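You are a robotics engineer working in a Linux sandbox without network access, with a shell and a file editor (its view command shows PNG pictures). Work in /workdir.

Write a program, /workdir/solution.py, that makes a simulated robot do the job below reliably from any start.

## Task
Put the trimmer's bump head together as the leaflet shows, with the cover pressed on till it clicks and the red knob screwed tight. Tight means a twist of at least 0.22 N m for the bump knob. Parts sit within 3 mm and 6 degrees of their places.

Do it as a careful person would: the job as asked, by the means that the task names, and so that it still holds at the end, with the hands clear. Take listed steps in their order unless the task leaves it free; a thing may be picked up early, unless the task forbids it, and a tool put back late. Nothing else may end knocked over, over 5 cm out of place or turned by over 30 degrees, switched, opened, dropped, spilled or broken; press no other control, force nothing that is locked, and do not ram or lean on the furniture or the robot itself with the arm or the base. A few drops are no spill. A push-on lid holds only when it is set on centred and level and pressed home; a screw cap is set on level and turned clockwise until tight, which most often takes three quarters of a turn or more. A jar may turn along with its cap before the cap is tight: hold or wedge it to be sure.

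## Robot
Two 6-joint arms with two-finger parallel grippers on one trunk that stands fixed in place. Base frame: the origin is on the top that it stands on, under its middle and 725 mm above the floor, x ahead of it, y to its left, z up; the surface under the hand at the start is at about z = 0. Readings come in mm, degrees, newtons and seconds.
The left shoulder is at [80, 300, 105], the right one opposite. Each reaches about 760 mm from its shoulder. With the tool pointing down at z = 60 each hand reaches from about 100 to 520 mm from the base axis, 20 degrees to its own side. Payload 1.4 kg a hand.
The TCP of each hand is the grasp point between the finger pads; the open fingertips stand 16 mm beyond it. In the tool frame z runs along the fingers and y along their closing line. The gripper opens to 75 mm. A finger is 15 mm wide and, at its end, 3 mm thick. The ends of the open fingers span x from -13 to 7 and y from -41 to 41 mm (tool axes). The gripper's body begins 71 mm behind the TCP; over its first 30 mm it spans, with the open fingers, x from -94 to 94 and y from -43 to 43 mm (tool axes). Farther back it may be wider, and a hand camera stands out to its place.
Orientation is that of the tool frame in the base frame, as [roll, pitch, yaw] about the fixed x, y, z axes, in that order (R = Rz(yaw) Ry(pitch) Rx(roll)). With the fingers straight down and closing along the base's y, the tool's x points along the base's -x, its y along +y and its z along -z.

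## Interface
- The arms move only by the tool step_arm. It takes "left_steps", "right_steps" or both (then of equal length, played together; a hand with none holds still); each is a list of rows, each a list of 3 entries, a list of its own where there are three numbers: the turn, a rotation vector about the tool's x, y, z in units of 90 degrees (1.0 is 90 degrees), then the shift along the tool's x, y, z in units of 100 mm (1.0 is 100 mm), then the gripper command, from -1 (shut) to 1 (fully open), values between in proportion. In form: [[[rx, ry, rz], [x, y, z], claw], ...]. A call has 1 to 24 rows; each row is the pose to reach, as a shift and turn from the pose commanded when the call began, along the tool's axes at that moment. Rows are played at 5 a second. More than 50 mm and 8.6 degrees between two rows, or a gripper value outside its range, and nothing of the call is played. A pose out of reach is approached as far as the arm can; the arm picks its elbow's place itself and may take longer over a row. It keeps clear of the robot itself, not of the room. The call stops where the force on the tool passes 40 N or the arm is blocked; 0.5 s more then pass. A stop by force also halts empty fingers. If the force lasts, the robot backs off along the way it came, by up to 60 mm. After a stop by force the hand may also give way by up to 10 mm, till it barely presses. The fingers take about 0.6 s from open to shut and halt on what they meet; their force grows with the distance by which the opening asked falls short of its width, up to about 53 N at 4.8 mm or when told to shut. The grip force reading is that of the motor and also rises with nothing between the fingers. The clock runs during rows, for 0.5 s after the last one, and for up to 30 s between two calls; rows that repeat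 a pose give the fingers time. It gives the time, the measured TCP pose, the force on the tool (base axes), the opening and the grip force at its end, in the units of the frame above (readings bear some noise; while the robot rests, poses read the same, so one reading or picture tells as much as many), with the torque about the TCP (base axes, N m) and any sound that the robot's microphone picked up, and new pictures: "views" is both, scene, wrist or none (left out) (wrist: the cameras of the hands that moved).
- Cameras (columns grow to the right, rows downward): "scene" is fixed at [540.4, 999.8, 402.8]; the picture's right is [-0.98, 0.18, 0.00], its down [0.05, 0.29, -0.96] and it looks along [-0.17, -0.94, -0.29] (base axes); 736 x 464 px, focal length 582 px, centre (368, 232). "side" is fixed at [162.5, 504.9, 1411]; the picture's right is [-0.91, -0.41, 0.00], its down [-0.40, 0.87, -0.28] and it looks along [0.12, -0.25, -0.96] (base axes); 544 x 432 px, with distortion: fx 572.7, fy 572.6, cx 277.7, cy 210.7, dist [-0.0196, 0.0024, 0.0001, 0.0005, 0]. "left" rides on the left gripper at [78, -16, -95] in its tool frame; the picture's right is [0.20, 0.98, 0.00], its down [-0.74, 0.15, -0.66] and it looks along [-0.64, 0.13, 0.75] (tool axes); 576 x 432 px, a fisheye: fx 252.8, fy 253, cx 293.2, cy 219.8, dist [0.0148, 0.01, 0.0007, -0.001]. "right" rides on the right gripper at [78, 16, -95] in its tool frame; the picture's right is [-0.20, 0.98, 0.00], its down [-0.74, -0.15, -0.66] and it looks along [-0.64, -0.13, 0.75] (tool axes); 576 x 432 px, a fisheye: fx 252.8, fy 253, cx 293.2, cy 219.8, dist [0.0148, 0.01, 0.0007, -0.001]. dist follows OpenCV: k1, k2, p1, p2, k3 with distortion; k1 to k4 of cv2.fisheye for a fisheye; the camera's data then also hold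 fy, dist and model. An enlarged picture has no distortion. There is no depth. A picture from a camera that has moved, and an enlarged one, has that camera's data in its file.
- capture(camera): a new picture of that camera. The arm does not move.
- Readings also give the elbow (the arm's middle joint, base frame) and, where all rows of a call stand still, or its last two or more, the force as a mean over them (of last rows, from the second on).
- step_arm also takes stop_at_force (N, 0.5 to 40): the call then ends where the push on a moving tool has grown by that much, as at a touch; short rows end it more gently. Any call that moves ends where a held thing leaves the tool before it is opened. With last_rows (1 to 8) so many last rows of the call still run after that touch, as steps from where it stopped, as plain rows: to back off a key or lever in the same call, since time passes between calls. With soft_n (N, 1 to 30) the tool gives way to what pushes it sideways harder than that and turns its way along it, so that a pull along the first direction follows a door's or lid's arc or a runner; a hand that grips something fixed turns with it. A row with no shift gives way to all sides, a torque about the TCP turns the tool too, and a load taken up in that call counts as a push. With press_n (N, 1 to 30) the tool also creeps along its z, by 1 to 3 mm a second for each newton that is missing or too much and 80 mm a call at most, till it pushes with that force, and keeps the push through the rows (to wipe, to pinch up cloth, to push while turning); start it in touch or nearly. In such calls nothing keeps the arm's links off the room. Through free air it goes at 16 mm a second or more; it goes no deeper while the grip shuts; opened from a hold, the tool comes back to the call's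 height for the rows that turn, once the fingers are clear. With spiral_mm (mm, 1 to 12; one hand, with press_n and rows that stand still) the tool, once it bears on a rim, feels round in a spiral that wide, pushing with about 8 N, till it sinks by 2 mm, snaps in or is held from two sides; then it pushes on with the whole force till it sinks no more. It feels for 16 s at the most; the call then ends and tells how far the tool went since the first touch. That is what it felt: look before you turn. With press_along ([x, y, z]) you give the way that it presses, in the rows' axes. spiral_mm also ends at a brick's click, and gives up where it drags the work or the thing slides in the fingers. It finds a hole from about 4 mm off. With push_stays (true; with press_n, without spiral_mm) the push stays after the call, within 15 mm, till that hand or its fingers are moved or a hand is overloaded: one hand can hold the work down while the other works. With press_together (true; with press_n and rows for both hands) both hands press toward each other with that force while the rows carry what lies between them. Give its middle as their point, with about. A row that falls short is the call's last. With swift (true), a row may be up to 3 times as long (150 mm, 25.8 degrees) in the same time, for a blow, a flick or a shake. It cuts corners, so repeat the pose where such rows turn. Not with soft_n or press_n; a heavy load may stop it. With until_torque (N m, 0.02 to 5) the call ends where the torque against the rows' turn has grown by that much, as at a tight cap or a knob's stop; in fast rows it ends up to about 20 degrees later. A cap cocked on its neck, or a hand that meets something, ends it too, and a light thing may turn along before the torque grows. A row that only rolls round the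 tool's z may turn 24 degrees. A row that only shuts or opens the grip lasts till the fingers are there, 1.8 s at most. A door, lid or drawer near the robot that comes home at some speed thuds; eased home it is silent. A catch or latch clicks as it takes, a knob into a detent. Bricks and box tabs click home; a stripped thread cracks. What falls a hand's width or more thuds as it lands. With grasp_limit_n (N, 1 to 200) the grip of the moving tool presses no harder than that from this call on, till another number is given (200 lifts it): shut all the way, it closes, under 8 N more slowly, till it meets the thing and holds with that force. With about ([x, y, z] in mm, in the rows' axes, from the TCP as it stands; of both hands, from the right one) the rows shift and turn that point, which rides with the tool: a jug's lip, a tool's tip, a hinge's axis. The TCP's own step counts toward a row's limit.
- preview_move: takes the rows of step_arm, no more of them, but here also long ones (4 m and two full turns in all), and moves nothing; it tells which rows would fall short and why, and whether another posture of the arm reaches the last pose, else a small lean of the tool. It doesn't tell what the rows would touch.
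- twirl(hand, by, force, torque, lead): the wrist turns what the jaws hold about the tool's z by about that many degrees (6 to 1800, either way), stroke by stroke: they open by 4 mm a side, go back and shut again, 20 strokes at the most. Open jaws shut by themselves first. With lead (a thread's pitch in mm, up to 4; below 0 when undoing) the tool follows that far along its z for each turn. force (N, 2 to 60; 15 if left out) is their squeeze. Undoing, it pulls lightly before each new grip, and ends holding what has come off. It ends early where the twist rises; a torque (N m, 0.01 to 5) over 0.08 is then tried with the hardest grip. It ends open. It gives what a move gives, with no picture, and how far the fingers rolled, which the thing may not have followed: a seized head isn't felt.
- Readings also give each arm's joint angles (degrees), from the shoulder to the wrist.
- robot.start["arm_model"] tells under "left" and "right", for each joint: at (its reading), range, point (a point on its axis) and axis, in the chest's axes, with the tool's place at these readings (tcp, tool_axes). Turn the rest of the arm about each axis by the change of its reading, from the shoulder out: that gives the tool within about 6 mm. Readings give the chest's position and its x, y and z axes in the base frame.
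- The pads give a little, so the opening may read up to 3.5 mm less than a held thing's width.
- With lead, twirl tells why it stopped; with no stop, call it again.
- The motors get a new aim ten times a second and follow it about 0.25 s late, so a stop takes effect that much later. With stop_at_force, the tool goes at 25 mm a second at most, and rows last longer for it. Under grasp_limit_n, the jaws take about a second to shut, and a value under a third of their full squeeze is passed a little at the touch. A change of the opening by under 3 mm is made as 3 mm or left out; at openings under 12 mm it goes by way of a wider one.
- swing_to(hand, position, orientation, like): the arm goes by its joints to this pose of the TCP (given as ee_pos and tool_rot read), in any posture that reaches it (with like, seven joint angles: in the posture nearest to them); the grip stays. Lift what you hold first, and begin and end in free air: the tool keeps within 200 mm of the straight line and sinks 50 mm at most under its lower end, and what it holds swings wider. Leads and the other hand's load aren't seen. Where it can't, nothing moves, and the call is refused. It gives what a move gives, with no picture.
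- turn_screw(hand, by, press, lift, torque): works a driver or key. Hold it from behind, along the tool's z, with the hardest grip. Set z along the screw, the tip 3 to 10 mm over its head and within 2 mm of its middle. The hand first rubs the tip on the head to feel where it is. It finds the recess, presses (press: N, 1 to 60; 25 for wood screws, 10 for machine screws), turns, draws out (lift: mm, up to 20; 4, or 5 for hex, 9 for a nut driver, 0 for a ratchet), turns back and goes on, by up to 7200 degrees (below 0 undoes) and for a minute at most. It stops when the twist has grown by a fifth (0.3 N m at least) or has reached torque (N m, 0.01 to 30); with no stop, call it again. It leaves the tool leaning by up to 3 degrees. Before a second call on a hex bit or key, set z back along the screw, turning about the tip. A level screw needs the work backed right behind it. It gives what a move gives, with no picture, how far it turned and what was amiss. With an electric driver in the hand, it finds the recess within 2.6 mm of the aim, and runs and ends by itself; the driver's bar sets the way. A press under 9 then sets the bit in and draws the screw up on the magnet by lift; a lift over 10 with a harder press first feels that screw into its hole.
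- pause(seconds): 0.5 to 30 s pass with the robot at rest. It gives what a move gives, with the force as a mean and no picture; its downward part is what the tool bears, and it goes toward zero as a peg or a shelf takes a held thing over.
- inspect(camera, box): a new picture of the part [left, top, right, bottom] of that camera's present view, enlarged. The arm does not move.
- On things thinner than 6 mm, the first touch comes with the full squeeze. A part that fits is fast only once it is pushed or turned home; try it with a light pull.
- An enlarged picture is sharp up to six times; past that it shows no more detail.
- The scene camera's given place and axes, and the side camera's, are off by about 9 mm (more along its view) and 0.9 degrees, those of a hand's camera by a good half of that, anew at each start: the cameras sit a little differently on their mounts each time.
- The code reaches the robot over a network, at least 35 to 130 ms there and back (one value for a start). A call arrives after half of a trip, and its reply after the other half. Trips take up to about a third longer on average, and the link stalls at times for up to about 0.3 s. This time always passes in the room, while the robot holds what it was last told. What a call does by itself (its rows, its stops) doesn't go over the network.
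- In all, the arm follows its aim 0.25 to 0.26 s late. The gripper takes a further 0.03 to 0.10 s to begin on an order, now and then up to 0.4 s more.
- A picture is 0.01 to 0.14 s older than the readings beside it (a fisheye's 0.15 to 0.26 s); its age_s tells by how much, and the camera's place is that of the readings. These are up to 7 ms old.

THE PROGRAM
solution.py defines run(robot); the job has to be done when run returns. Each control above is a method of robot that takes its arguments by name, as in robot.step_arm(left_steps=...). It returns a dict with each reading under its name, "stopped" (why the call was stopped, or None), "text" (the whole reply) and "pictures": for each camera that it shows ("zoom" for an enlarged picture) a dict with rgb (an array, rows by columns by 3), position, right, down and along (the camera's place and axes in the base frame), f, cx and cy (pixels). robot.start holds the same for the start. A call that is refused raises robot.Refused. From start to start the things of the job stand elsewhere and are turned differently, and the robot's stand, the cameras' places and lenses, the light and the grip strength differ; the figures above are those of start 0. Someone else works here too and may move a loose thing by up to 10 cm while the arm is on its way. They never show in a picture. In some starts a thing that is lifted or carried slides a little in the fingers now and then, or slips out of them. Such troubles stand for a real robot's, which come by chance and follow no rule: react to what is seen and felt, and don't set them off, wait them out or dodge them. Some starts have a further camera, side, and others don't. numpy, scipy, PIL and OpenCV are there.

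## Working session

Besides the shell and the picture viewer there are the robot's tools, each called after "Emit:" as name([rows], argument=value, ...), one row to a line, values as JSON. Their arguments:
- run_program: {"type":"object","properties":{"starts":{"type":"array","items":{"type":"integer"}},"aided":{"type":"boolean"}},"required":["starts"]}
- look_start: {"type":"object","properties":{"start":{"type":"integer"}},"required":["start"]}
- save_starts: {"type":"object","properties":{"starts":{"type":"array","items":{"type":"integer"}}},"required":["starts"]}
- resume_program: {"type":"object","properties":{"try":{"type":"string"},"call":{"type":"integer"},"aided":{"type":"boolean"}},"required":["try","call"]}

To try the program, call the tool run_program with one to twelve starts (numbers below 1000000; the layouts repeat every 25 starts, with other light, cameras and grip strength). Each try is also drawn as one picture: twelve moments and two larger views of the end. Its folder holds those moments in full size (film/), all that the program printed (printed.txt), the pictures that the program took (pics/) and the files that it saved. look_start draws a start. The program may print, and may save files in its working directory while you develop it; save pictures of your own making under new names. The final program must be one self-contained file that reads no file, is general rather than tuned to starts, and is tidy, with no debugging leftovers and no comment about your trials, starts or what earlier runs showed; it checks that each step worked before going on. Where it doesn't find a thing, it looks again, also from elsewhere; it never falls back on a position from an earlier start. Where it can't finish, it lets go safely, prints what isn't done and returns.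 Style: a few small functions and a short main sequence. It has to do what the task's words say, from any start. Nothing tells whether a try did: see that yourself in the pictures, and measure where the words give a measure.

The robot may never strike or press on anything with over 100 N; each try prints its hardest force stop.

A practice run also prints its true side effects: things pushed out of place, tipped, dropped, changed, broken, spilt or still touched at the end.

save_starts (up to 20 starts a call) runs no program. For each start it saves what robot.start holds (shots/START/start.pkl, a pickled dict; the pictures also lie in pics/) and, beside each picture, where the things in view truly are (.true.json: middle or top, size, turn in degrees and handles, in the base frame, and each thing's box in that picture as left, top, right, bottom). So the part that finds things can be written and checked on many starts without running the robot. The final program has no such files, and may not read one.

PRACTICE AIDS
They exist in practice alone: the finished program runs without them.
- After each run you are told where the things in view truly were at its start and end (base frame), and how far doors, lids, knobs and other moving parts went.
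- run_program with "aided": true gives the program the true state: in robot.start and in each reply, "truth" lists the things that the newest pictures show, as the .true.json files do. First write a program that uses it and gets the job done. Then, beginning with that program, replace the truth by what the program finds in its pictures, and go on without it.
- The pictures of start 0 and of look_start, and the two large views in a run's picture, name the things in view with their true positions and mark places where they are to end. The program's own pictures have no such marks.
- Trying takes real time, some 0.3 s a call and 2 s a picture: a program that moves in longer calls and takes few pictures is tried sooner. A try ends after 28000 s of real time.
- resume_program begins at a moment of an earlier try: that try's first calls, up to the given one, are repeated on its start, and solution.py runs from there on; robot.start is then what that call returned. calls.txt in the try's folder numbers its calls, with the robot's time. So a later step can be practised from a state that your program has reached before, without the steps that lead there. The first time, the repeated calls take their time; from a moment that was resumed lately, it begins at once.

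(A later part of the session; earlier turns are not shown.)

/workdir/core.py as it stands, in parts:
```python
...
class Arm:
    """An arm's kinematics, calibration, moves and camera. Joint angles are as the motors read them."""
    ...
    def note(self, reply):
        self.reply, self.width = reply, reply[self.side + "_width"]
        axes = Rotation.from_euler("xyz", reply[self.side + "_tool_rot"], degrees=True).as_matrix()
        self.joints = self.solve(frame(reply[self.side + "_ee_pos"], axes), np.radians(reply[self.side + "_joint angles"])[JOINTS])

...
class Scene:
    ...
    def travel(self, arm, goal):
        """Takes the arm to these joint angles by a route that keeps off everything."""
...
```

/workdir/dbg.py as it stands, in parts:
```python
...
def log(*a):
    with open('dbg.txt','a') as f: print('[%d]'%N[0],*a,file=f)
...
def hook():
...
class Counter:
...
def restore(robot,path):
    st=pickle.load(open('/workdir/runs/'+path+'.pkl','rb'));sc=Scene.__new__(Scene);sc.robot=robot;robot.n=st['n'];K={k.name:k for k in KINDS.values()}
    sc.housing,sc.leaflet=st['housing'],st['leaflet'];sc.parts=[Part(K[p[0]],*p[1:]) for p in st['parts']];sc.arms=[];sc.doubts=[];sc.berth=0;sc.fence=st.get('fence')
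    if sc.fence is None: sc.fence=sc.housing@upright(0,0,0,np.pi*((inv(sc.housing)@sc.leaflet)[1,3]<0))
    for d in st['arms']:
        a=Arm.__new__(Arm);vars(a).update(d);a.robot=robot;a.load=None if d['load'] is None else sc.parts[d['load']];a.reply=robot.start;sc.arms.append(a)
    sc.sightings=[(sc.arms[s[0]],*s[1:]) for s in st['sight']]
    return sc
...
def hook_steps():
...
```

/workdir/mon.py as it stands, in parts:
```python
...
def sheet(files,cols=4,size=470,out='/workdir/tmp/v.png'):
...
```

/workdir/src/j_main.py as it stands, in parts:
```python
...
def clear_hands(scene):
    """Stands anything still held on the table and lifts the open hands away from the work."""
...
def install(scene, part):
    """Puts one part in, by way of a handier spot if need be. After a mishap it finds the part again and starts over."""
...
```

Emit:
run_program(starts=[200,201,202,203,204,205,206,207,208,209,210,211], aided=false)

```text
start 200: the program ran to its end; ended at 697 s after 392 calls; force stops 0; side effects: none; picture: runs/054_start200/film.png
truly, at the start (base frame, mm): line eyelet middle [529.0, 420.0, 8.0], turned -40.0 degrees; line eyelet middle [438.0, 375.0, 8.0], turned -25.0 degrees; coil spring middle [562.0, 150.0, 12.0], turned 115.0 degrees; line spool middle [160.0, 114.0, 24.0], turned -54.0 degrees; spool cover middle [128.0, -91.0, 11.0], turned -47.0 degrees; bump knob middle [282.0, 44.0, 13.0], turned 31.0 degrees; flower pot middle [346.0, -375.0, 37.0], turned -135.0 degrees; flower pot middle [233.0, -445.0, 60.0], turned -135.0 degrees; leaflet middle [687.0, 37.0, 133.0], turned -137.0 degrees
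truly, at the end (base frame, mm): line eyelet middle [347.0, 135.0, 74.0], turned -135.0 degrees; line eyelet middle [403.0, 191.0, 74.0], turned 45.0 degrees; coil spring middle [375.0, 163.0, 62.0], turned 115.0 degrees; line spool middle [375.0, 163.0, 78.0], turned -46.0 degrees; spool cover middle [375.0, 163.0, 87.0], turned 13.0 degrees; bump knob middle [375.0, 163.0, 114.0], turned 55.0 degrees; flower pot middle [233.0, -445.0, 60.0], turned -135.0 degrees; flower pot middle [346.0, -375.0, 37.0], turned -135.0 degrees
Trying again: the eyelet isn't where it was.
The bump head is assembled.

start 201: the program ran to its end; ended at 683 s after 367 calls; force stops 0; side effects: none; picture: runs/054_start201/film.png
truly, at the start (base frame, mm): line eyelet middle [302.0, 116.0, 8.0], turned 129.0 degrees; line eyelet middle [523.0, 211.0, 8.0], turned -84.0 degrees; coil spring middle [266.0, 83.0, 12.0], turned -90.0 degrees; line spool middle [459.0, 382.0, 24.0], turned -76.0 degrees; spool cover middle [356.0, -48.0, 11.0], turned -111.0 degrees; bump knob middle [523.0, 80.0, 13.0], turned -6.0 degrees; flower pot middle [382.0, -410.0, 37.0], turned -135.0 degrees; flower pot middle [269.0, -481.0, 60.0], turned -135.0 degrees; leaflet middle [691.0, -21.0, 133.0], turned -141.0 degrees
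truly, at the end (base frame, mm): line eyelet middle [382.0, 99.0, 74.0], turned -135.0 degrees; line eyelet middle [438.0, 156.0, 74.0], turned -135.0 degrees; coil spring middle [411.0, 127.0, 62.0], turned -73.0 degrees; line spool middle [410.0, 127.0, 78.0], turned -136.0 degrees; spool cover middle [410.0, 127.0, 87.0], turned -94.0 degrees; bump knob middle [410.0, 127.0, 114.0], turned 43.0 degrees; flower pot middle [269.0, -481.0, 60.0], turned -135.0 degrees; flower pot middle [382.0, -410.0, 37.0], turned -135.0 degrees
Trying again: the eyelet isn't where it was.
The bump head is assembled.

start 202: the program ran to its end; ended at 571 s after 314 calls; force stops 0; side effects: none; picture: runs/054_start202/film.png
truly, at the start (base frame, mm): line eyelet middle [224.0, 460.0, 8.0], turned -35.0 degrees; line eyelet middle [385.0, 306.0, 8.0], turned -25.0 degrees; coil spring middle [173.0, 494.0, 12.0], turned -39.0 degrees; line spool middle [180.0, 172.0, 24.0], turned 49.0 degrees; spool cover middle [267.0, 51.0, 11.0], turned -85.0 degrees; bump knob middle [197.0, 387.0, 13.0], turned 73.0 degrees; flower pot middle [580.0, -250.0, 60.0], turned -90.0 degrees; flower pot middle [610.0, -120.0, 37.0], turned -90.0 degrees; twine ball middle [580.0, 780.0, 34.0], turned -90.0 degrees
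truly, at the end (base frame, mm): line eyelet middle [250.0, 320.0, 74.0], turned -90.0 degrees; line eyelet middle [250.0, 240.0, 74.0], turned 90.0 degrees; coil spring middle [251.0, 280.0, 62.0], turned -99.0 degrees; line spool middle [250.0, 280.0, 78.0], turned 90.0 degrees; spool cover middle [250.0, 280.0, 87.0], turned -40.0 degrees; bump knob middle [250.0, 280.0, 114.0], turned 22.0 degrees; leaflet middle [541.0, 256.0, 133.0], turned -89.0 degrees; flower pot middle [580.0, -250.0, 60.0], turned -90.0 degrees
The bump head is assembled.

start 203: the program ran to its end; ended at 638 s after 351 calls; force stops 0; side effects: none; picture: runs/054_start203/film.png
truly, at the start (base frame, mm): line eyelet middle [365.0, 331.0, 8.0], turned -159.0 degrees; line eyelet middle [470.0, 57.0, 8.0], turned 125.0 degrees; coil spring middle [327.0, 164.0, 12.0], turned 154.0 degrees; line spool middle [506.0, 161.0, 24.0], turned 148.0 degrees; spool cover middle [188.0, -42.0, 11.0], turned -34.0 degrees; bump knob middle [425.0, -5.0, 13.0], turned 172.0 degrees; flower pot middle [346.0, -445.0, 37.0], turned -135.0 degrees; flower pot middle [233.0, -516.0, 60.0], turned -135.0 degrees; leaflet middle [581.0, -104.0, 133.0], turned -130.0 degrees
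truly, at the end (base frame, mm): line eyelet middle [403.0, 120.0, 74.0], turned -135.0 degrees; line eyelet middle [347.0, 63.0, 74.0], turned -135.0 degrees; coil spring middle [376.0, 91.0, 62.0], turned 165.0 degrees; line spool middle [375.0, 92.0, 78.0], turned 134.0 degrees; spool cover middle [375.0, 92.0, 87.0], turned 12.0 degrees; bump knob middle [375.0, 92.0, 114.0], turned -105.0 degrees; flower pot middle [233.0, -516.0, 60.0], turned -135.0 degrees; flower pot middle [346.0, -445.0, 37.0], turned -135.0 degrees
The bump head is assembled.

start 204: the program ran to its end; ended at 909 s after 567 calls; force stops 0; side effects: none; picture: runs/054_start204/film.png
truly, at the start (base frame, mm): line eyelet middle [209.0, 181.0, 8.0], turned 78.0 degrees; line eyelet middle [363.0, -116.0, 8.0], turned 130.0 degrees; coil spring middle [395.0, 144.0, 12.0], turned -50.0 degrees; line spool middle [412.0, -34.0, 24.0], turned -21.0 degrees; spool cover middle [256.0, -146.0, 11.0], turned -16.0 degrees; bump knob middle [142.0, 84.0, 13.0], turned 108.0 degrees; flower pot middle [311.0, -481.0, 37.0], turned -135.0 degrees; flower pot middle [198.0, -552.0, 60.0], turned -135.0 degrees; leaflet middle [593.0, -131.0, 133.0], turned -138.0 degrees
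truly, at the end (base frame, mm): line eyelet middle [132.0, 241.0, 8.0], turned 82.0 degrees; line eyelet middle [363.0, -116.0, 8.0], turned 130.0 degrees; coil spring middle [395.0, 144.0, 12.0], turned -50.0 degrees; line spool middle [412.0, -34.0, 24.0], turned -21.0 degrees; spool cover middle [256.0, -146.0, 11.0], turned -16.0 degrees; bump knob middle [142.0, 84.0, 13.0], turned 108.0 degrees; flower pot middle [198.0, -552.0, 60.0], turned -135.0 degrees; flower pot middle [311.0, -481.0, 37.0], turned -135.0 degrees
Trying again: the eyelet isn't where it was.
Trying again: the fingers missed the eyelet.
Trying again: the fingers missed the eyelet.
Trying again: the fingers missed the eyelet.
Trying again: the fingers missed the eyelet.
Trying again: the fingers missed the eyelet.
Trying again: the fingers missed the eyelet.
Trying again: the fingers missed the eyelet.
Trying again: the fingers missed the eyelet.
Trying again: the fingers missed the eyelet.
Stopped: the eyelet couldn't be put in. Not done: eyelet, eyelet, spring, spool, cover, knob

start 205: the program ran to its end; ended at 678 s after 433 calls; force stops 0; side effects: none; picture: runs/054_start205/film.png
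truly, at the start (base frame, mm): line eyelet middle [329.0, 248.0, 8.0], turned 97.0 degrees; line eyelet middle [541.0, 297.0, 8.0], turned 77.0 degrees; coil spring middle [430.0, 39.0, 12.0], turned -135.0 degrees; line spool middle [249.0, 78.0, 24.0], turned -45.0 degrees; spool cover middle [236.0, -88.0, 11.0], turned 50.0 degrees; bump knob middle [431.0, -43.0, 13.0], turned -86.0 degrees; flower pot middle [382.0, -410.0, 37.0], turned -135.0 degrees; flower pot middle [269.0, -481.0, 60.0], turned -135.0 degrees; leaflet middle [549.0, -149.0, 133.0], turned -136.0 degrees
truly, at the end (base frame, mm): line eyelet middle [382.0, 99.0, 74.0], turned -136.0 degrees; coil spring middle [411.0, 127.0, 62.0], turned -120.0 degrees; line spool middle [411.0, 127.0, 78.0], turned -45.0 degrees; spool cover middle [410.0, 127.0, 87.0], turned 81.0 degrees; bump knob middle [410.0, 127.0, 114.0], turned -61.0 degrees; flower pot middle [269.0, -481.0, 60.0], turned -135.0 degrees; flower pot middle [382.0, -410.0, 37.0], turned -135.0 degrees
The bump head is assembled.

start 206: the program ran to its end; ended at 699 s after 409 calls; force stops 1, the hardest at 41 N; side effects: none; picture: runs/054_start206/film.png
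truly, at the start (base frame, mm): line eyelet middle [186.0, 151.0, 8.0], turned -87.0 degrees; line eyelet middle [262.0, 97.0, 8.0], turned -130.0 degrees; coil spring middle [334.0, 209.0, 12.0], turned -107.0 degrees; line spool middle [193.0, 47.0, 24.0], turned 0.0 degrees; spool cover middle [288.0, -137.0, 11.0], turned 154.0 degrees; bump knob middle [411.0, -223.0, 13.0], turned 138.0 degrees; leaflet middle [547.0, 106.0, 133.0], turned -98.0 degrees; flower pot middle [710.0, -320.0, 37.0], turned -90.0 degrees; flower pot middle [680.0, -450.0, 60.0], turned -90.0 degrees
truly, at the end (base frame, mm): line eyelet middle [350.0, 120.0, 74.0], turned -90.0 degrees; line eyelet middle [350.0, 40.0, 74.0], turned -90.0 degrees; coil spring middle [351.0, 80.0, 62.0], turned -92.0 degrees; line spool middle [350.0, 80.0, 78.0], turned 90.0 degrees; spool cover middle [350.0, 80.0, 87.0], turned -69.0 degrees; bump knob middle [350.0, 80.0, 114.0], turned -169.0 degrees
Trying again: the cover doesn't click.
The bump head is assembled.

start 207: the program ran to its end; ended at 659 s after 341 calls; force stops 0; side effects: none; picture: runs/054_start207/film.png
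truly, at the start (base frame, mm): line eyelet middle [277.0, 372.0, 8.0], turned 137.0 degrees; line eyelet middle [148.0, 115.0, 8.0], turned 138.0 degrees; coil spring middle [289.0, 219.0, 12.0], turned 59.0 degrees; line spool middle [9.0, 144.0, 24.0], turned -173.0 degrees; spool cover middle [115.0, -146.0, 11.0], turned -150.0 degrees; bump knob middle [166.0, 14.0, 13.0], turned -147.0 degrees; leaflet middle [487.0, 302.0, 133.0], turned -78.0 degrees; flower pot middle [530.0, -300.0, 60.0], turned -90.0 degrees; flower pot middle [560.0, -170.0, 37.0], turned -90.0 degrees
truly, at the end (base frame, mm): line eyelet middle [200.0, 190.0, 74.0], turned 90.0 degrees; line eyelet middle [200.0, 270.0, 74.0], turned -90.0 degrees; coil spring middle [199.0, 230.0, 62.0], turned 60.0 degrees; line spool middle [200.0, 230.0, 78.0], turned -1.0 degrees; spool cover middle [200.0, 230.0, 87.0], turned -119.0 degrees; bump knob middle [200.0, 230.0, 114.0], turned -93.0 degrees; leaflet middle [487.0, 302.0, 133.0], turned -78.0 degrees; flower pot middle [530.0, -300.0, 60.0], turned -90.0 degrees
The bump head is assembled.

start 208: the program ran to its end; ended at 602 s after 350 calls; force stops 0; side effects: none; picture: runs/054_start208/film.png
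truly, at the start (base frame, mm): line eyelet middle [380.0, 235.0, 8.0], turned 172.0 degrees; line eyelet middle [436.0, -8.0, 8.0], turned -19.0 degrees; coil spring middle [438.0, 338.0, 12.0], turned 108.0 degrees; line spool middle [251.0, 1.0, 24.0], turned -115.0 degrees; spool cover middle [222.0, -157.0, 11.0], turned 140.0 degrees; bump knob middle [274.0, 101.0, 13.0], turned -25.0 degrees; flower pot middle [382.0, -410.0, 37.0], turned -135.0 degrees; flower pot middle [269.0, -481.0, 60.0], turned -135.0 degrees; leaflet middle [648.0, -30.0, 133.0], turned -137.0 degrees
truly, at the end (base frame, mm): line eyelet middle [439.0, 155.0, 74.0], turned -135.0 degrees; line eyelet middle [382.0, 99.0, 74.0], turned -133.0 degrees; line spool middle [411.0, 127.0, 78.0], turned -134.0 degrees; spool cover middle [410.0, 127.0, 87.0], turned -175.0 degrees; bump knob middle [410.0, 127.0, 114.0], turned -35.0 degrees; flower pot middle [269.0, -481.0, 60.0], turned -135.0 degrees; flower pot middle [382.0, -410.0, 37.0], turned -135.0 degrees
The bump head is assembled.

start 209: the program ran to its end; ended at 588 s after 321 calls; force stops 0; side effects: none; picture: runs/054_start209/film.png
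truly, at the start (base frame, mm): line eyelet middle [318.0, -78.0, 8.0], turned 12.0 degrees; line eyelet middle [247.0, -16.0, 8.0], turned 84.0 degrees; coil spring middle [352.0, 264.0, 12.0], turned -148.0 degrees; line spool middle [383.0, 2.0, 24.0], turned 31.0 degrees; spool cover middle [161.0, -118.0, 11.0], turned -176.0 degrees; bump knob middle [455.0, 214.0, 13.0], turned 42.0 degrees; flower pot middle [276.0, -445.0, 37.0], turned -135.0 degrees; flower pot middle [163.0, -516.0, 60.0], turned -135.0 degrees; leaflet middle [506.0, -106.0, 133.0], turned -134.0 degrees
truly, at the end (base frame, mm): line eyelet middle [276.0, 63.0, 74.0], turned -135.0 degrees; line eyelet middle [332.0, 120.0, 74.0], turned -134.0 degrees; coil spring middle [305.0, 91.0, 62.0], turned 166.0 degrees; line spool middle [304.0, 92.0, 78.0], turned -46.0 degrees; spool cover middle [304.0, 92.0, 87.0], turned -146.0 degrees; bump knob middle [304.0, 92.0, 114.0], turned 20.0 degrees; flower pot middle [276.0, -445.0, 37.0], turned -135.0 degrees; flower pot middle [163.0, -516.0, 60.0], turned -135.0 degrees; leaflet middle [506.0, -106.0, 133.0], turned -134.0 degrees
The bump head is assembled.

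start 210: the program ran to its end; ended at 643 s after 360 calls; force stops 0; side effects: none; picture: runs/054_start210/film.png
truly, at the start (base frame, mm): line eyelet middle [461.0, 96.0, 8.0], turned -122.0 degrees; line eyelet middle [446.0, -209.0, 8.0], turned -112.0 degrees; coil spring middle [500.0, -149.0, 12.0], turned 70.0 degrees; line spool middle [400.0, 1.0, 24.0], turned 130.0 degrees; spool cover middle [259.0, 44.0, 11.0], turned -33.0 degrees; bump knob middle [166.0, -113.0, 13.0], turned 97.0 degrees; leaflet middle [379.0, -411.0, 133.0], turned -177.0 degrees
truly, at the end (base frame, mm): line eyelet middle [340.0, -100.0, 74.0], turned 180.0 degrees; line eyelet middle [420.0, -100.0, 74.0], turned 0.0 degrees; coil spring middle [380.0, -100.0, 62.0], turned 55.0 degrees; line spool middle [380.0, -100.0, 78.0], turned 90.0 degrees; spool cover middle [380.0, -100.0, 87.0], turned -78.0 degrees; bump knob middle [380.0, -100.0, 114.0], turned 77.0 degrees; leaflet middle [379.0, -411.0, 133.0], turned -177.0 degrees; flower pot middle [-20.0, -460.0, 37.0], turned 180.0 degrees; flower pot middle [-150.0, -430.0, 60.0], turned 180.0 degrees
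Trying again: the cover isn't where it was.
The bump head is assembled.

start 211: the program ran to its end; ended at 628 s after 348 calls; force stops 0; side effects: none; picture: runs/054_start211/film.png
truly, at the start (base frame, mm): line eyelet middle [425.0, 56.0, 8.0], turned 98.0 degrees; line eyelet middle [382.0, 109.0, 8.0], turned 96.0 degrees; coil spring middle [338.0, 182.0, 12.0], turned -6.0 degrees; line spool middle [135.0, 3.0, 24.0], turned 26.0 degrees; spool cover middle [339.0, -189.0, 11.0], turned -63.0 degrees; bump knob middle [78.0, 153.0, 13.0], turned -164.0 degrees; leaflet middle [555.0, 133.0, 133.0], turned -88.0 degrees; flower pot middle [610.0, -320.0, 37.0], turned -90.0 degrees; flower pot middle [580.0, -450.0, 60.0], turned -90.0 degrees; twine ball middle [580.0, 580.0, 34.0], turned -90.0 degrees
truly, at the end (base frame, mm): line eyelet middle [250.0, 120.0, 74.0], turned 90.0 degrees; line eyelet middle [250.0, 40.0, 74.0], turned 90.0 degrees; coil spring middle [251.0, 80.0, 62.0], turned -81.0 degrees; line spool middle [250.0, 80.0, 78.0], turned 0.0 degrees; spool cover middle [250.0, 80.0, 87.0], turned -19.0 degrees; bump knob middle [250.0, 80.0, 114.0], turned -142.0 degrees; flower pot middle [580.0, -450.0, 60.0], turned -90.0 degrees
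The bump head is assembled.
```

View /workdir/runs/054_start204/film.png

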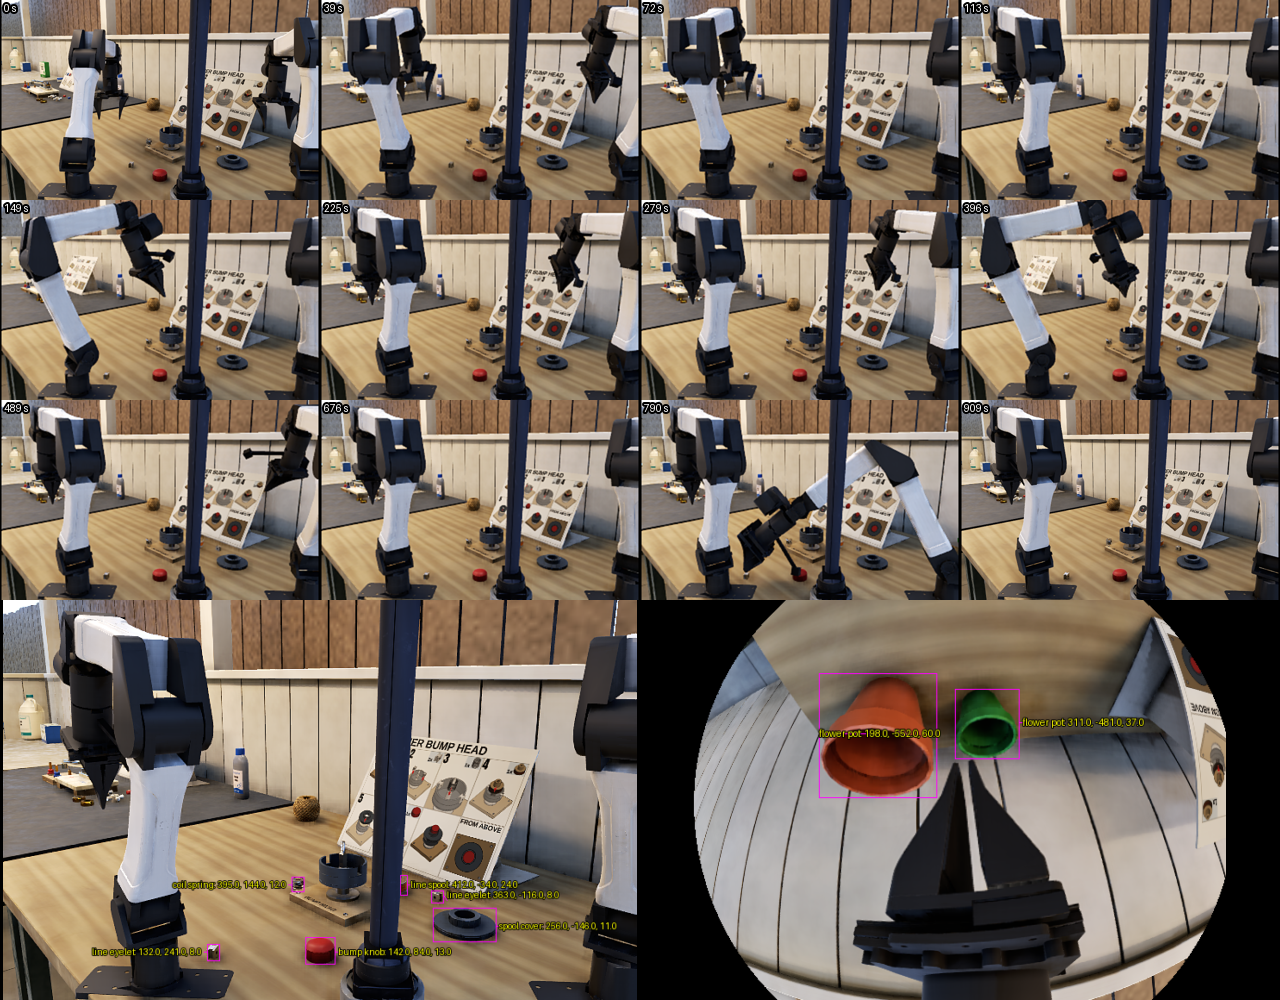

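```bash
cd /workdir && ls runs/054_start204 runs/054_start204/pics | head -30; ls runs/054_start204/pics | wc -l; sed -n 1,200p runs/054_start204/calls.txt | cut -c1-160
```

```text
runs/054_start204:
calls.txt
film
film.png
pics
printed.txt
solution.py

runs/054_start204/pics:
000_left.json
000_left.png
000_right.json
000_right.png
000_scene.json
000_scene.png
000_side.json
000_side.png
004_zoom.json
004_zoom.png
010_zoom.json
010_zoom.png
013_left.json
013_left.png
014_zoom.json
014_zoom.png
017_left.json
017_left.png
018_zoom.json
018_zoom.png
021_left.json
728
1 1.0 s step_arm
2 2.8 s step_arm
3 3.6 s step_arm
4 3.6 s inspect
5 4.8 s step_arm
6 5.8 s step_arm
7 7.0 s step_arm
8 7.8 s step_arm
9 7.8 s inspect
10 9.0 s step_arm
11 10.2 s step_arm
12 10.2 s capture
13 13.6 s inspect
14 16.9 s step_arm
15 17.0 s capture
16 17.1 s inspect
17 21.0 s step_arm
18 21.1 s capture
19 21.2 s inspect
20 25.4 s step_arm
21 25.5 s inspect
22 28.7 s step_arm
23 28.8 s inspect
24 33.7 s step_arm
25 33.7 s inspect
26 37.4 s step_arm
27 38.6 s step_arm
28 38.7 s capture
29 38.8 s inspect
30 42.3 s step_arm
31 42.4 s capture
32 42.5 s inspect
33 46.3 s step_arm
34 46.4 s capture
35 46.4 s inspect
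36 51.9 s step_arm
37 51.9 s inspect
38 55.0 s step_arm
39 55.1 s inspect
40 60.1 s step_arm
41 60.2 s inspect
42 64.5 s step_arm
43 72.0 s step_arm
44 75.4 s step_arm
45 75.5 s capture
46 76.6 s inspect
47 77.9 s inspect
48 79.1 s inspect
49 79.2 s inspect
50 79.4 s inspect
51 79.9 s inspect
52 80.3 s inspect
53 80.6 s inspect
54 81.1 s inspect
55 81.8 s inspect
56 82.0 s inspect
57 82.2 s inspect
58 82.4 s inspect
59 82.6 s inspect
60 82.8 s inspect
61 82.9 s inspect
62 88.3 s step_arm
63 89.5 s step_arm
64 89.6 s capture
65 89.7 s inspect
66 89.9 s inspect
67 93.2 s step_arm
68 93.3 s inspect
69 96.1 s step_arm
70 96.1 s inspect
71 98.5 s step_arm
72 102.3 s step_arm
73 106.2 s step_arm
74 106.3 s capture
75 106.4 s inspect
76 112.5 s step_arm
77 117.9 s step_arm
78 122.8 s step_arm
79 123.6 s step_arm
80 123.7 s inspect
81 125.9 s step_arm
82 126.0 s inspect
83 127.3 s step_arm
84 127.3 s inspect
85 128.6 s step_arm
86 130.0 s step_arm
87 131.3 s step_arm
88 134.8 s step_arm
89 140.2 s step_arm
90 144.8 s step_arm
91 148.9 s step_arm
92 148.9 s capture
93 149.1 s inspect
94 149.4 s inspect
95 149.9 s inspect
96 155.8 s step_arm
97 161.4 s step_arm
98 166.4 s step_arm
99 166.5 s inspect
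100 169.2 s step_arm
101 169.2 s inspect
102 170.7 s step_arm
103 170.7 s inspect
104 172.1 s step_arm
105 173.5 s step_arm
106 174.8 s step_arm
107 178.5 s step_arm
108 184.0 s step_arm
109 188.6 s step_arm
110 192.6 s step_arm
111 192.7 s capture
112 192.8 s inspect
113 193.2 s inspect
114 198.6 s step_arm
115 204.2 s step_arm
116 209.2 s step_arm
117 209.3 s inspect
118 211.3 s step_arm
119 211.4 s inspect
120 212.5 s step_arm
121 212.6 s inspect
122 213.8 s step_arm
123 215.1 s step_arm
124 216.5 s step_arm
125 219.9 s step_arm
126 225.4 s step_arm
127 229.8 s step_arm
128 233.8 s step_arm
129 233.9 s capture
130 234.0 s inspect
131 234.5 s inspect
132 235.3 s inspect
133 235.8 s inspect
134 236.5 s inspect
135 237.3 s inspect
136 237.9 s inspect
137 238.6 s inspect
138 239.4 s inspect
139 240.2 s inspect
140 241.1 s inspect
141 241.6 s inspect
142 245.1 s step_arm
143 245.2 s capture
144 245.3 s inspect
145 250.2 s step_arm
146 255.6 s step_arm
147 260.6 s step_arm
148 261.4 s step_arm
149 261.4 s inspect
150 264.2 s step_arm
151 264.3 s inspect
152 265.8 s step_arm
153 265.9 s inspect
154 267.3 s step_arm
155 268.7 s step_arm
156 270.0 s step_arm
157 273.7 s step_arm
158 279.4 s step_arm
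159 284.0 s step_arm
160 288.0 s step_arm
161 288.1 s capture
162 288.3 s inspect
163 288.7 s inspect
164 289.3 s inspect
165 289.9 s inspect
166 290.2 s inspect
167 290.9 s inspect
168 291.5 s inspect
169 292.1 s inspect
170 292.9 s inspect
171 293.8 s inspect
172 294.6 s inspect
173 295.2 s inspect
174 298.8 s step_arm
175 298.9 s capture
176 299.0 s inspect
177 299.7 s inspect
178 300.3 s inspect
179 301.0 s inspect
180 301.7 s inspect
181 302.3 s inspect
182 303.1 s inspect
183 304.0 s inspect
184 304.8 s inspect
185 305.6 s inspect
186 306.5 s inspect
187 307.3 s inspect
188 312.9 s step_arm
189 316.7 s step_arm
190 316.7 s capture
191 316.9 s inspect
192 323.9 s step_arm
193 326.3 s step_arm
194 331.7 s step_arm
195 336.7 s step_arm
196 336.8 s inspect
197 339.5 s step_arm
198 339.6 s inspect
199 341.0 s step_arm
200 341.1 s inspect
```

```bash
cd /workdir && cat mon.py | head -40; ls runs/054_start204/pics | grep png | sed -n 38,75p | tr '\n' ' '; python3 - <<'E'
import mon,glob
fs=[f'runs/054_start204/pics/{n}' for n in ['076_zoom.png','081_zoom.png','083_zoom.png','085_zoom.png','100_zoom.png','102_zoom.png','104_zoom.png','118_zoom.png','120_zoom.png','122_zoom.png','150_zoom.png','152_zoom.png']]
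import os
print([f for f in fs if not os.path.exists(f)])
mon.sheet([f for f in fs if os.path.exists(f)])
E
```

```text
import sys,cv2,numpy as np
def sheet(files,cols=4,size=470,out='/workdir/tmp/v.png'):
    T=[]
    for f in files:
        im=cv2.imread(f)
        if im is None: continue
        s=size/max(im.shape[:2]);im=cv2.resize(im,None,fx=s,fy=s,interpolation=cv2.INTER_AREA)
        t=np.zeros((size,size,3),np.uint8);t[:im.shape[0],:im.shape[1]]=im[:size,:size]
        cv2.putText(t,f.replace('runs/','').replace('/fits','').replace('start',''),(3,16),0,.5,(255,255,0),1);T.append(t)
    cols=min(cols,len(T));T+=[T[0]*0]*(-len(T)%cols)
    cv2.imwrite(out,np.vstack([np.hstack(T[i:i+cols]) for i in range(0,len(T),cols)]))
if __name__=='__main__':
    F=[]
    for a in sys.argv[1:]:
        r,ns=a.split(':');r=r.replace('_','_start')
        F+=[f'runs/{r}/fits/%03d.jpg'%int(n) for n in ns.split(',')]
    sheet(F,size=470 if len(F)>3 else 560)
069_zoom.png 070_zoom.png 071_zoom.png 072_zoom.png 077_left.png 078_zoom.png 079_zoom.png 081_zoom.png 084_zoom.png 089_left.png 090_zoom.png 097_zoom.png 099_zoom.png 101_zoom.png 112_left.png 113_zoom.png 114_zoom.png 115_zoom.png 120_zoom.png 122_zoom.png 125_zoom.png 134_left.png 135_zoom.png 136_zoom.png 142_zoom.png 144_zoom.png 146_zoom.png 155_left.png 156_zoom.png 157_zoom.png 158_zoom.png 159_zoom.png 160_zoom.png 161_zoom.png 163_zoom.png 164_zoom.png 165_zoom.png 166_zoom.png ['runs/054_start204/pics/076_zoom.png', 'runs/054_start204/pics/083_zoom.png', 'runs/054_start204/pics/085_zoom.png', 'runs/054_start204/pics/100_zoom.png', 'runs/054_start204/pics/102_zoom.png', 'runs/054_start204/pics/104_zoom.png', 'runs/054_start204/pics/118_zoom.png', 'runs/054_start204/pics/150_zoom.png', 'runs/054_start204/pics/152_zoom.png']
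```

View /workdir/tmp/v.png

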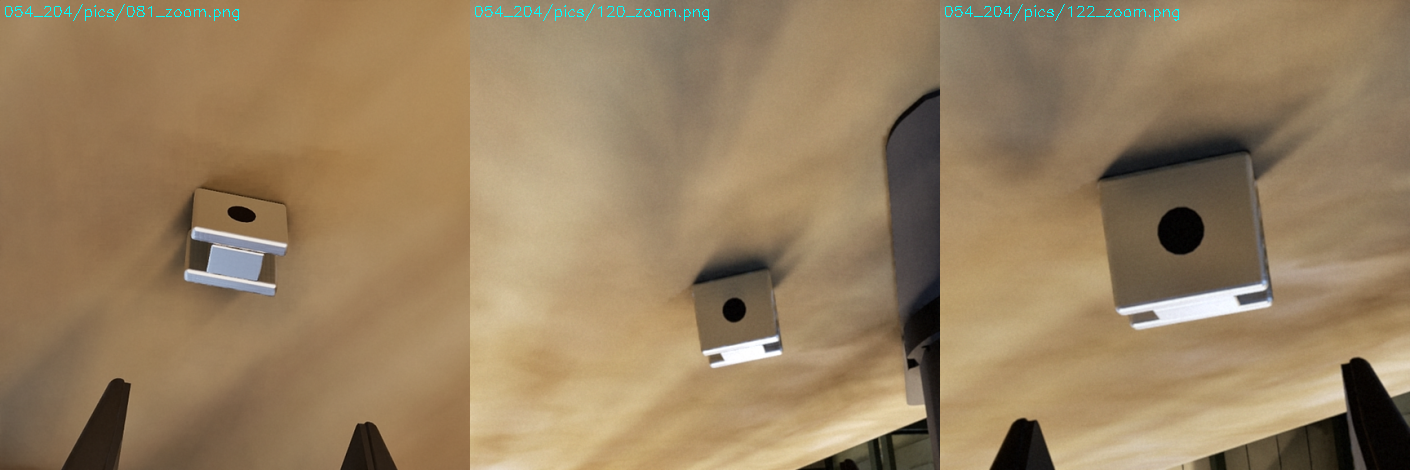

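```bash
cd /workdir && python3 - <<'E'
import mon,glob
fs=[f'runs/054_start204/pics/{n}_zoom.png' for n in ['090','097','099','101','120','122','125','142','144','146']]
mon.sheet(fs,cols=5,size=380)
E
cat wrapper.py; cat cont.sh
```

```text
import sys; sys.path.insert(0,'/workdir')
import dbg
def run(robot):
    dbg.main(robot)
#!/bin/bash
cat > /workdir/solution.py <<X
import sys; sys.path.insert(0,'/workdir')
import dbg
def run(robot):
    dbg.cont(robot,'$1',${2:-6})
X
```

View /workdir/tmp/v.png

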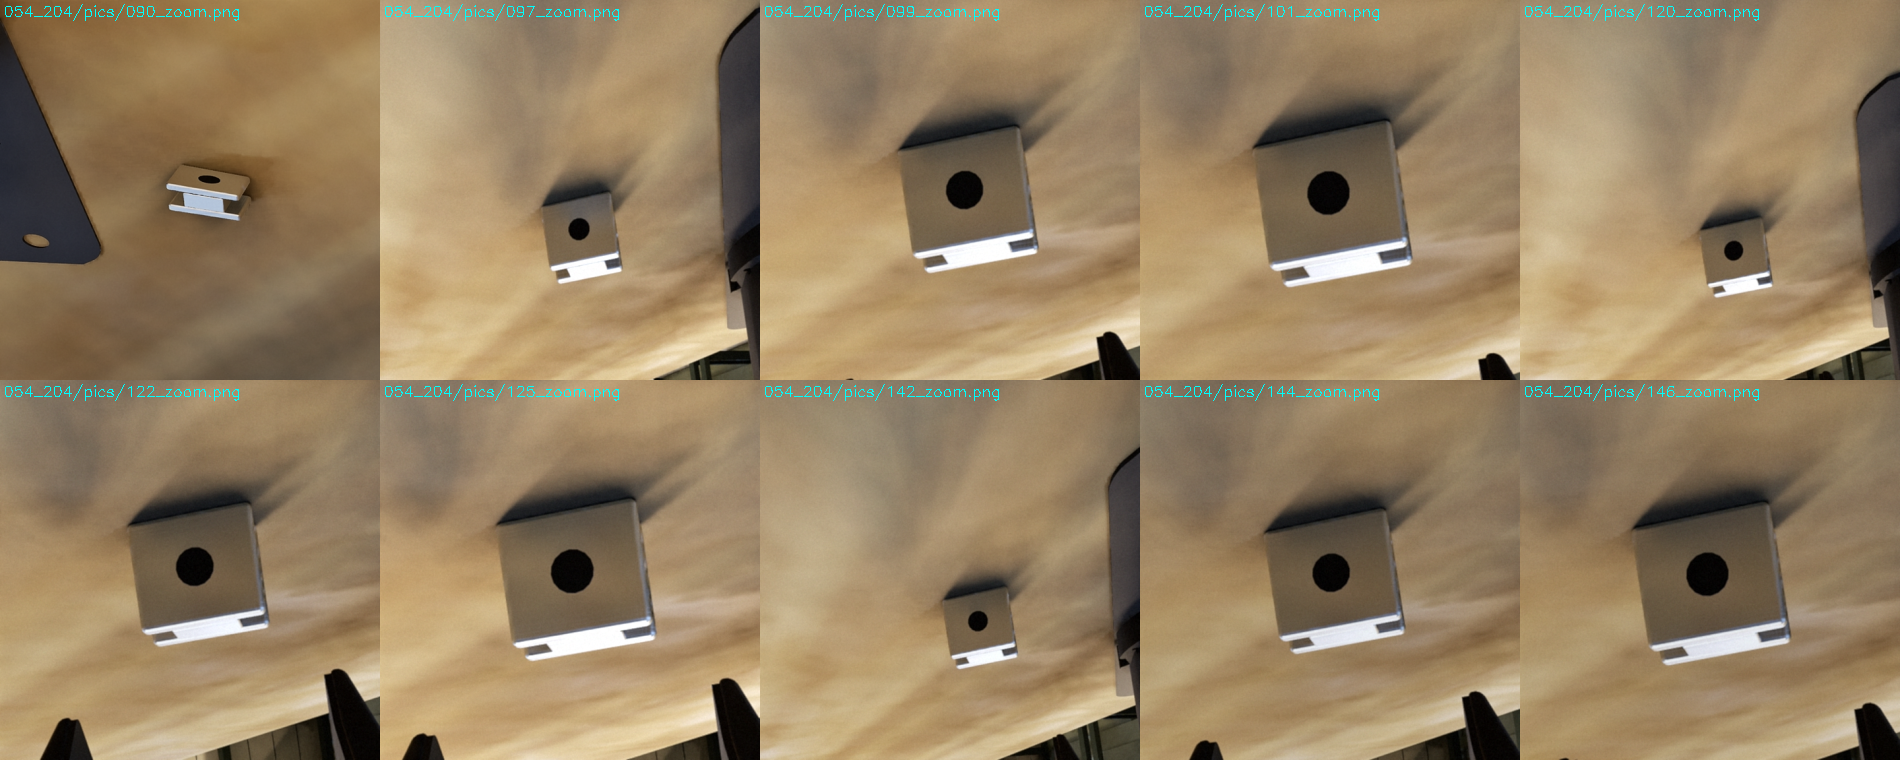

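```bash
cd /workdir && cat dbg.py && cp wrapper.py solution.py
```

```text
"""development hooks: overlays and logs"""
import core,cv2,numpy as np,pickle,os,time
from core import *
np.set_printoptions(precision=1,suppress=True,linewidth=170)
N=[0];LOG=[];T0=time.time();VERB=[False]
def show(pic,shape,pose,others=(),scale=1,img=None,col=(0,255,0)):
    im=cv2.resize(np.ascontiguousarray(pic.rgb[...,::-1]),None,fx=scale,fy=scale,interpolation=cv2.INTER_CUBIC) if img is None else img
    e=visible_edges(pic,shape,pose,[(shape,pose),*others] if others is not None else [])
    if len(e):
      px_,n=drawn(pic,e,pose)
      for p,nn in zip(px_,n):
        t=np.array([-nn[1],nn[0]])*1.5;c=(p+.5)*scale-.5
        cv2.line(im,tuple(((c-t)*16).astype(int)),tuple(((c+t)*16).astype(int)),col,1,cv2.LINE_AA,4)
    return im
def name(shape):
    for k,v in vars(core).items():
        if v is shape or getattr(v,'shape',None) is shape: return k.lower()
    return 'fingers'
def log(*a):
    with open('dbg.txt','a') as f: print('[%d]'%N[0],*a,file=f)
def draw(picture,shape,pose,others):
    if not hasattr(picture,'ov'): N[0]+=1;picture.n=N[0];picture.ov=None
    picture.ov=show(picture,shape,pose,others,img=picture.ov,col=(255,0,255));cv2.imwrite('fits/%03d.jpg'%picture.n,picture.ov)
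log.draw=draw
def even(picture,shape,pose,others):
    e=visible_edges(picture,shape,pose,[(shape,pose),*others] if others is not None else [])
    if len(e)<15: return 0
    sc=picture.scale(carry(pose,shape.middle));r=max(.25*sc,1);px,n=drawn(picture,e,pose);o,st=nearest_edges(picture,px,n,r)
    ag=st/(1+(o/(.7*r))**2)**2
    crowd=(np.linalg.norm(px[:,None]-px,axis=2)<1.5*sc).sum(1)
    return np.average(ag,weights=1/crowd)
def hook():
    os.makedirs('fits',exist_ok=True);core.log=log
    loc=core.locate
    def locate(picture,shape,guess,span,spread,others,*a,**k):
        f=loc(picture,shape,guess,span,spread,others,*a,**k)
        if picture.bend and shape is HOUSING: return f
        if not hasattr(picture,'ov'): N[0]+=1;picture.n=N[0];picture.ov=None
        if f.score>.2 or picture.ov is None:
            picture.ov=show(picture,shape,f.pose,others,img=picture.ov,col=(0,255,0) if shape in (HOUSING,CLOSED) else (255,0,255))
            cv2.imwrite('fits/%03d.jpg'%picture.n,picture.ov)
        g=gap(guess,f.pose);log('fit',name(shape),'%.2f/%.2f'%(f.score,f.share),f.pose[:3,3],'moved',g[:3],np.degrees(g[3:]),'even %.2f'%even(picture,shape,f.pose,others))
        return f
    core.locate=locate
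    play=Arm.play
    def play2(self,path,**o):
        r=play(self,path,**o);R=self.reply;s=self.side
        snd=[(k,v) for k,v in R.items() if 'sound' in k or 'heard' in k or 'out of reach' in k]
        if not r or snd or o or VERB[0]: log('play',s,o,R['stopped'],snd,'at',self.hand()[:3,3],'F',R[s+'_contact_force'],R[s+'_ft_torque'],'w',self.width,'t',R['t'])
        return r
    Arm.play=play2
def truth(r,name=None):
    tr=r.get('truth') or []
    if isinstance(tr,dict): tr=tr['things']
    return [t for t in tr if name is None or name in t['name']]
KINDS={'line eyelet':EYELET,'coil spring':SPRING,'line spool':SPOOL,'spool cover':COVER,'bump knob':KNOB}
ROB=[]
class Counter:
    def __init__(s,robot): ROB.append(s);s.r=robot;s.n=0;s.start=robot.start;s.Refused=robot.Refused
    def __getattr__(s,k):
        f=getattr(s.r,k)
        def g(**kw): s.n+=1;return f(**kw)
        return g
def save(sc,tag):
    st=dict(housing=sc.housing,leaflet=sc.leaflet,fence=sc.fence,n=sc.robot.n,parts=[(p.kind.name,p.pose,p.held,p.width,p.home) for p in sc.parts],
        arms=[{k:(v if k!='load' else (sc.parts.index(v) if v else None)) for k,v in vars(a).items() if k not in('robot','reply')} for a in sc.arms],
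        sight=[(sc.arms.index(s[0]),*s[1:]) for s in sc.sightings])
    pickle.dump(st,open(tag+'_%d.pkl'%sc.robot.n,'wb'));log('saved',tag,sc.robot.n,'real %.0f'%(time.time()-T0))
def restore(robot,path):
    st=pickle.load(open('/workdir/runs/'+path+'.pkl','rb'));sc=Scene.__new__(Scene);sc.robot=robot;robot.n=st['n'];K={k.name:k for k in KINDS.values()}
    sc.housing,sc.leaflet=st['housing'],st['leaflet'];sc.parts=[Part(K[p[0]],*p[1:]) for p in st['parts']];sc.arms=[];sc.doubts=[];sc.berth=0;sc.fence=st.get('fence')
    if sc.fence is None: sc.fence=sc.housing@upright(0,0,0,np.pi*((inv(sc.housing)@sc.leaflet)[1,3]<0))
    for d in st['arms']:
        a=Arm.__new__(Arm);vars(a).update(d);a.robot=robot;a.load=None if d['load'] is None else sc.parts[d['load']];a.reply=robot.start;sc.arms.append(a)
    sc.sightings=[(sc.arms[s[0]],*s[1:]) for s in st['sight']]
    return sc
def aided_parts(sc):
    T=truth(sc.robot.start)
    for t in T:
        if t['name'] in KINDS: sc.parts.append(Part(KINDS[t['name']],upright(*t['centre'][:2],0,np.radians(t['yaw']))))
def tell(sc,name,cam='scene'):
    print('truth',[(t['centre'],t['yaw'],t['tilt']) for t in truth(sc.robot.capture(camera=cam),name)])
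def direct(sc,part,seat,tilts=TILTS,grip=None):
    k=part.kind
    for g in grasps(k,tilts):
        if grip is not None and g.width!=grip: continue
        for a in sorted(sc.arms,key=lambda a:np.linalg.norm(a.base-sc.housing[:3,3])):
            s=stance(sc,a,part,sc.housing@raised(seat,g.short),g,k.entry-seat[2,3]+6-g.short,g.width+5)
            if s is None: continue
            p=stance(sc,a,part,part.pose,g,g.rise+8,min(75,g.width+18))
            if p is not None: part.pose=p;log('plan',a.side,g.width,np.degrees(np.arccos(min(1,-g.tool[2,2]))));return a,g,raised(inv(sc.housing)@s,-g.short)
    print('no plan')
def state(sc,a,seat=np.eye(4)):
    s=inspect_both(sc,a);lag=gap(a.hand(),a.hand(a.aim))[:3];log('seen',s.part[:3,3],np.degrees(gap(seat,s.part)[3:]),'lag',lag,'F',a.reply[a.side+'_contact_force'],a.reply[a.side+'_ft_torque']);return s,lag
def extra(a):
    return [(k,v) for k,v in a.reply.items() if k not in a.robot.start and k not in('truth','pictures','text') and 'mean' not in k and 'allow' not in k]

def hook_steps():
    def wrapf(name,tagf):
        f=getattr(core,name)
        def g(sc,*a,**k):
            save(sc,tagf(sc,*a));return f(sc,*a,**k)
        setattr(core,name,g)
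    wrapf('install',lambda sc,p:'install%d'%sc.parts.index(p))
    wrapf('clear_hands',lambda sc:'clear')
    wrapf('hover',lambda sc,*a:'hover')
    init=Failed.__init__
    def i2(self,*a):
        init(self,*a);log('FAILED',*a)
        if ROB and ('slip' in a[0] or 'slid' in a[0] or 'sit in' in a[0]):
            for cam in ('scene','left','right'): ROB[0].capture(camera=cam)
    Failed.__init__=i2
def main(robot):
    hook();hook_steps();core.run(Counter(robot));print('real %.0f'%(time.time()-T0))
def cont(robot,path,upto=6):
    hook();hook_steps();sc=restore(Counter(robot),path)
    try:
        for p in sc.parts[:upto]:
            if not p.home: core.install(sc,p)
        print('assembled')
    except Failed as e: print('stopped',e)
    core.clear_hands(sc)
    for a in sc.arms: sc.travel(a,a.home)
    print('real %.0f'%(time.time()-T0))
```

Emit:
run_program(starts=[204], aided=false)

```text
start 204: the program ran to its end; ended at 634 s after 358 calls; force stops 0; side effects: none; picture: runs/055_start204/film.png
truly, at the start (base frame, mm): line eyelet middle [209.0, 181.0, 8.0], turned 78.0 degrees; line eyelet middle [363.0, -116.0, 8.0], turned 130.0 degrees; coil spring middle [395.0, 144.0, 12.0], turned -50.0 degrees; line spool middle [412.0, -34.0, 24.0], turned -21.0 degrees; spool cover middle [256.0, -146.0, 11.0], turned -16.0 degrees; bump knob middle [142.0, 84.0, 13.0], turned 108.0 degrees; flower pot middle [311.0, -481.0, 37.0], turned -135.0 degrees; flower pot middle [198.0, -552.0, 60.0], turned -135.0 degrees; leaflet middle [593.0, -131.0, 133.0], turned -138.0 degrees
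truly, at the end (base frame, mm): line eyelet middle [367.0, 85.0, 74.0], turned -136.0 degrees; line eyelet middle [312.0, 28.0, 74.0], turned -135.0 degrees; coil spring middle [340.0, 55.0, 62.0], turned -96.0 degrees; line spool middle [340.0, 56.0, 78.0], turned -45.0 degrees; spool cover middle [339.0, 57.0, 87.0], turned -1.0 degrees; bump knob middle [339.0, 57.0, 114.0], turned 144.0 degrees; flower pot middle [198.0, -552.0, 60.0], turned -135.0 degrees; flower pot middle [311.0, -481.0, 37.0], turned -135.0 degrees
The bump head is assembled.
real 987
```

```bash
cd /workdir && ls runs/055_start204/*.pkl && cat >> dbg.py <<'E'
def graft(robot,path,upto=1,lost=(0,)):
    hook();hook_steps();sc=restore(Counter(robot),path);VERB[0]=True
    for a in sc.arms:
        a.note(robot.start);a.aim=a.joints.copy();a.opening=0.
    sc.arms[1].aim=sc.arms[1].home.copy()
    for i in lost: sc.parts[i].pose=None
    try:
        for p in sc.parts[:upto]:
            if not p.home: core.install(sc,p)
        print('assembled')
    except Failed as e: print('stopped',e)
    core.clear_hands(sc)
    for a in sc.arms: sc.travel(a,a.home)
E
grep -n "range(10)" src/j_main.py; grep -n "log(" src/*.py | head -30
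```

```text
runs/055_start204/clear_356.pkl
runs/055_start204/hover_110.pkl
runs/055_start204/hover_140.pkl
runs/055_start204/hover_192.pkl
runs/055_start204/hover_224.pkl
runs/055_start204/hover_256.pkl
runs/055_start204/hover_75.pkl
runs/055_start204/install0_65.pkl
runs/055_start204/install1_99.pkl
runs/055_start204/install2_128.pkl
runs/055_start204/install3_182.pkl
runs/055_start204/install4_214.pkl
runs/055_start204/install5_246.pkl
46:    for _ in range(10):
src/c_vision.py:41:            smooth = cv2.GaussianBlur(np.log(self.rgb.astype(np.float32) + 25), (0, 0), blur)
src/h_hand.py:34:    log("held", "across %.1f deeper %.1f" % (np.linalg.norm(moved - deeper), moved @ ray / np.linalg.norm(ray)))
src/i_fit.py:89:    log("rim", sight.part[:3, 3], "lag", arm.lag()[:3])
src/i_fit.py:110:        log("try", _, carry(inv(entry) @ sight.hand @ held, (0, 0, 0)), np.degrees(gap(entry, sight.part)[3:]), "%.1f" % (np.linalg.norm(np.cross(felt, seen)) / np.linalg.norm(seen)), "lag", arm.lag()[:3])
src/i_fit.py:125:        log("slide", sight.part[:3, 3], np.degrees(trim[3:]), "lag", arm.lag()[:3], borne)
src/i_fit.py:142:        log("press", arm.lag()[:3], arm.reply[arm.side + "_contact_force"], arm.reply.get("heard"))
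src/i_fit.py:186:            log("wind", self.arm.reply[self.arm.side + "_ft_torque"], np.degrees(self.arm.lag()[5]))
src/i_fit.py:194:            log("stroke", "%.0f" % np.degrees(self.turned), done, self.arm.lag()[:3], self.arm.reply[self.arm.side + "_ft_torque"], self.arm.width)
src/i_fit.py:212:    log("swing", np.degrees([screwing.low, screwing.high]))
src/i_fit.py:230:    log("seated", kind.name, "%.2f" % fit.score, miss[:3], np.degrees(miss[3:]), " ".join("%.0f" % (100 * f.score) for f in fits))
src/j_main.py:54:            log("move", part.kind.name, move.grasp.arm.side, move.grasp.width, np.degrees(np.arccos(min(1, -move.grasp.tool[2, 2]))).round(), move.final, move.goal[:3, 3])
```

```bash
cd /workdir && cat > solution.py <<'E'
import sys; sys.path.insert(0,'/workdir')
import dbg, core
def run(robot):
    pick=core.pick
    def p2(sc,part,grasp):
        try: pick(sc,part,grasp)
        except core.Failed:
            raise SystemExit
    core.pick=p2
    play=core.Arm.play
    def pl(self,path,**o):
        r=play(self,path,**o)
        if not r: dbg.log(self.reply['text'][:1500])
        return r
    core.Arm.play=pl
    dbg.graft(robot,'055_start204/install0_65')
E
```

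```text
(no output)
```

Emit:
resume_program(try="054_start204", call=70)

```text
start 204: the program ran to its end; ended at 148 s after 25 calls; force stops 0; side effects: none; picture: runs/056_start204/film.png
truly, at the start (base frame, mm): line eyelet middle [209.0, 181.0, 8.0], turned 78.0 degrees; line eyelet middle [363.0, -116.0, 8.0], turned 130.0 degrees; coil spring middle [395.0, 144.0, 12.0], turned -50.0 degrees; line spool middle [412.0, -34.0, 24.0], turned -21.0 degrees; spool cover middle [256.0, -146.0, 11.0], turned -16.0 degrees; bump knob middle [142.0, 84.0, 13.0], turned 108.0 degrees; flower pot middle [311.0, -481.0, 37.0], turned -135.0 degrees; flower pot middle [198.0, -552.0, 60.0], turned -135.0 degrees; leaflet middle [593.0, -131.0, 133.0], turned -138.0 degrees
truly, at the end (base frame, mm): line eyelet middle [132.0, 241.0, 8.0], turned 82.0 degrees; line eyelet middle [363.0, -116.0, 8.0], turned 130.0 degrees; coil spring middle [395.0, 144.0, 12.0], turned -50.0 degrees; line spool middle [412.0, -34.0, 24.0], turned -21.0 degrees; spool cover middle [256.0, -146.0, 11.0], turned -16.0 degrees; bump knob middle [142.0, 84.0, 13.0], turned 108.0 degrees
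```

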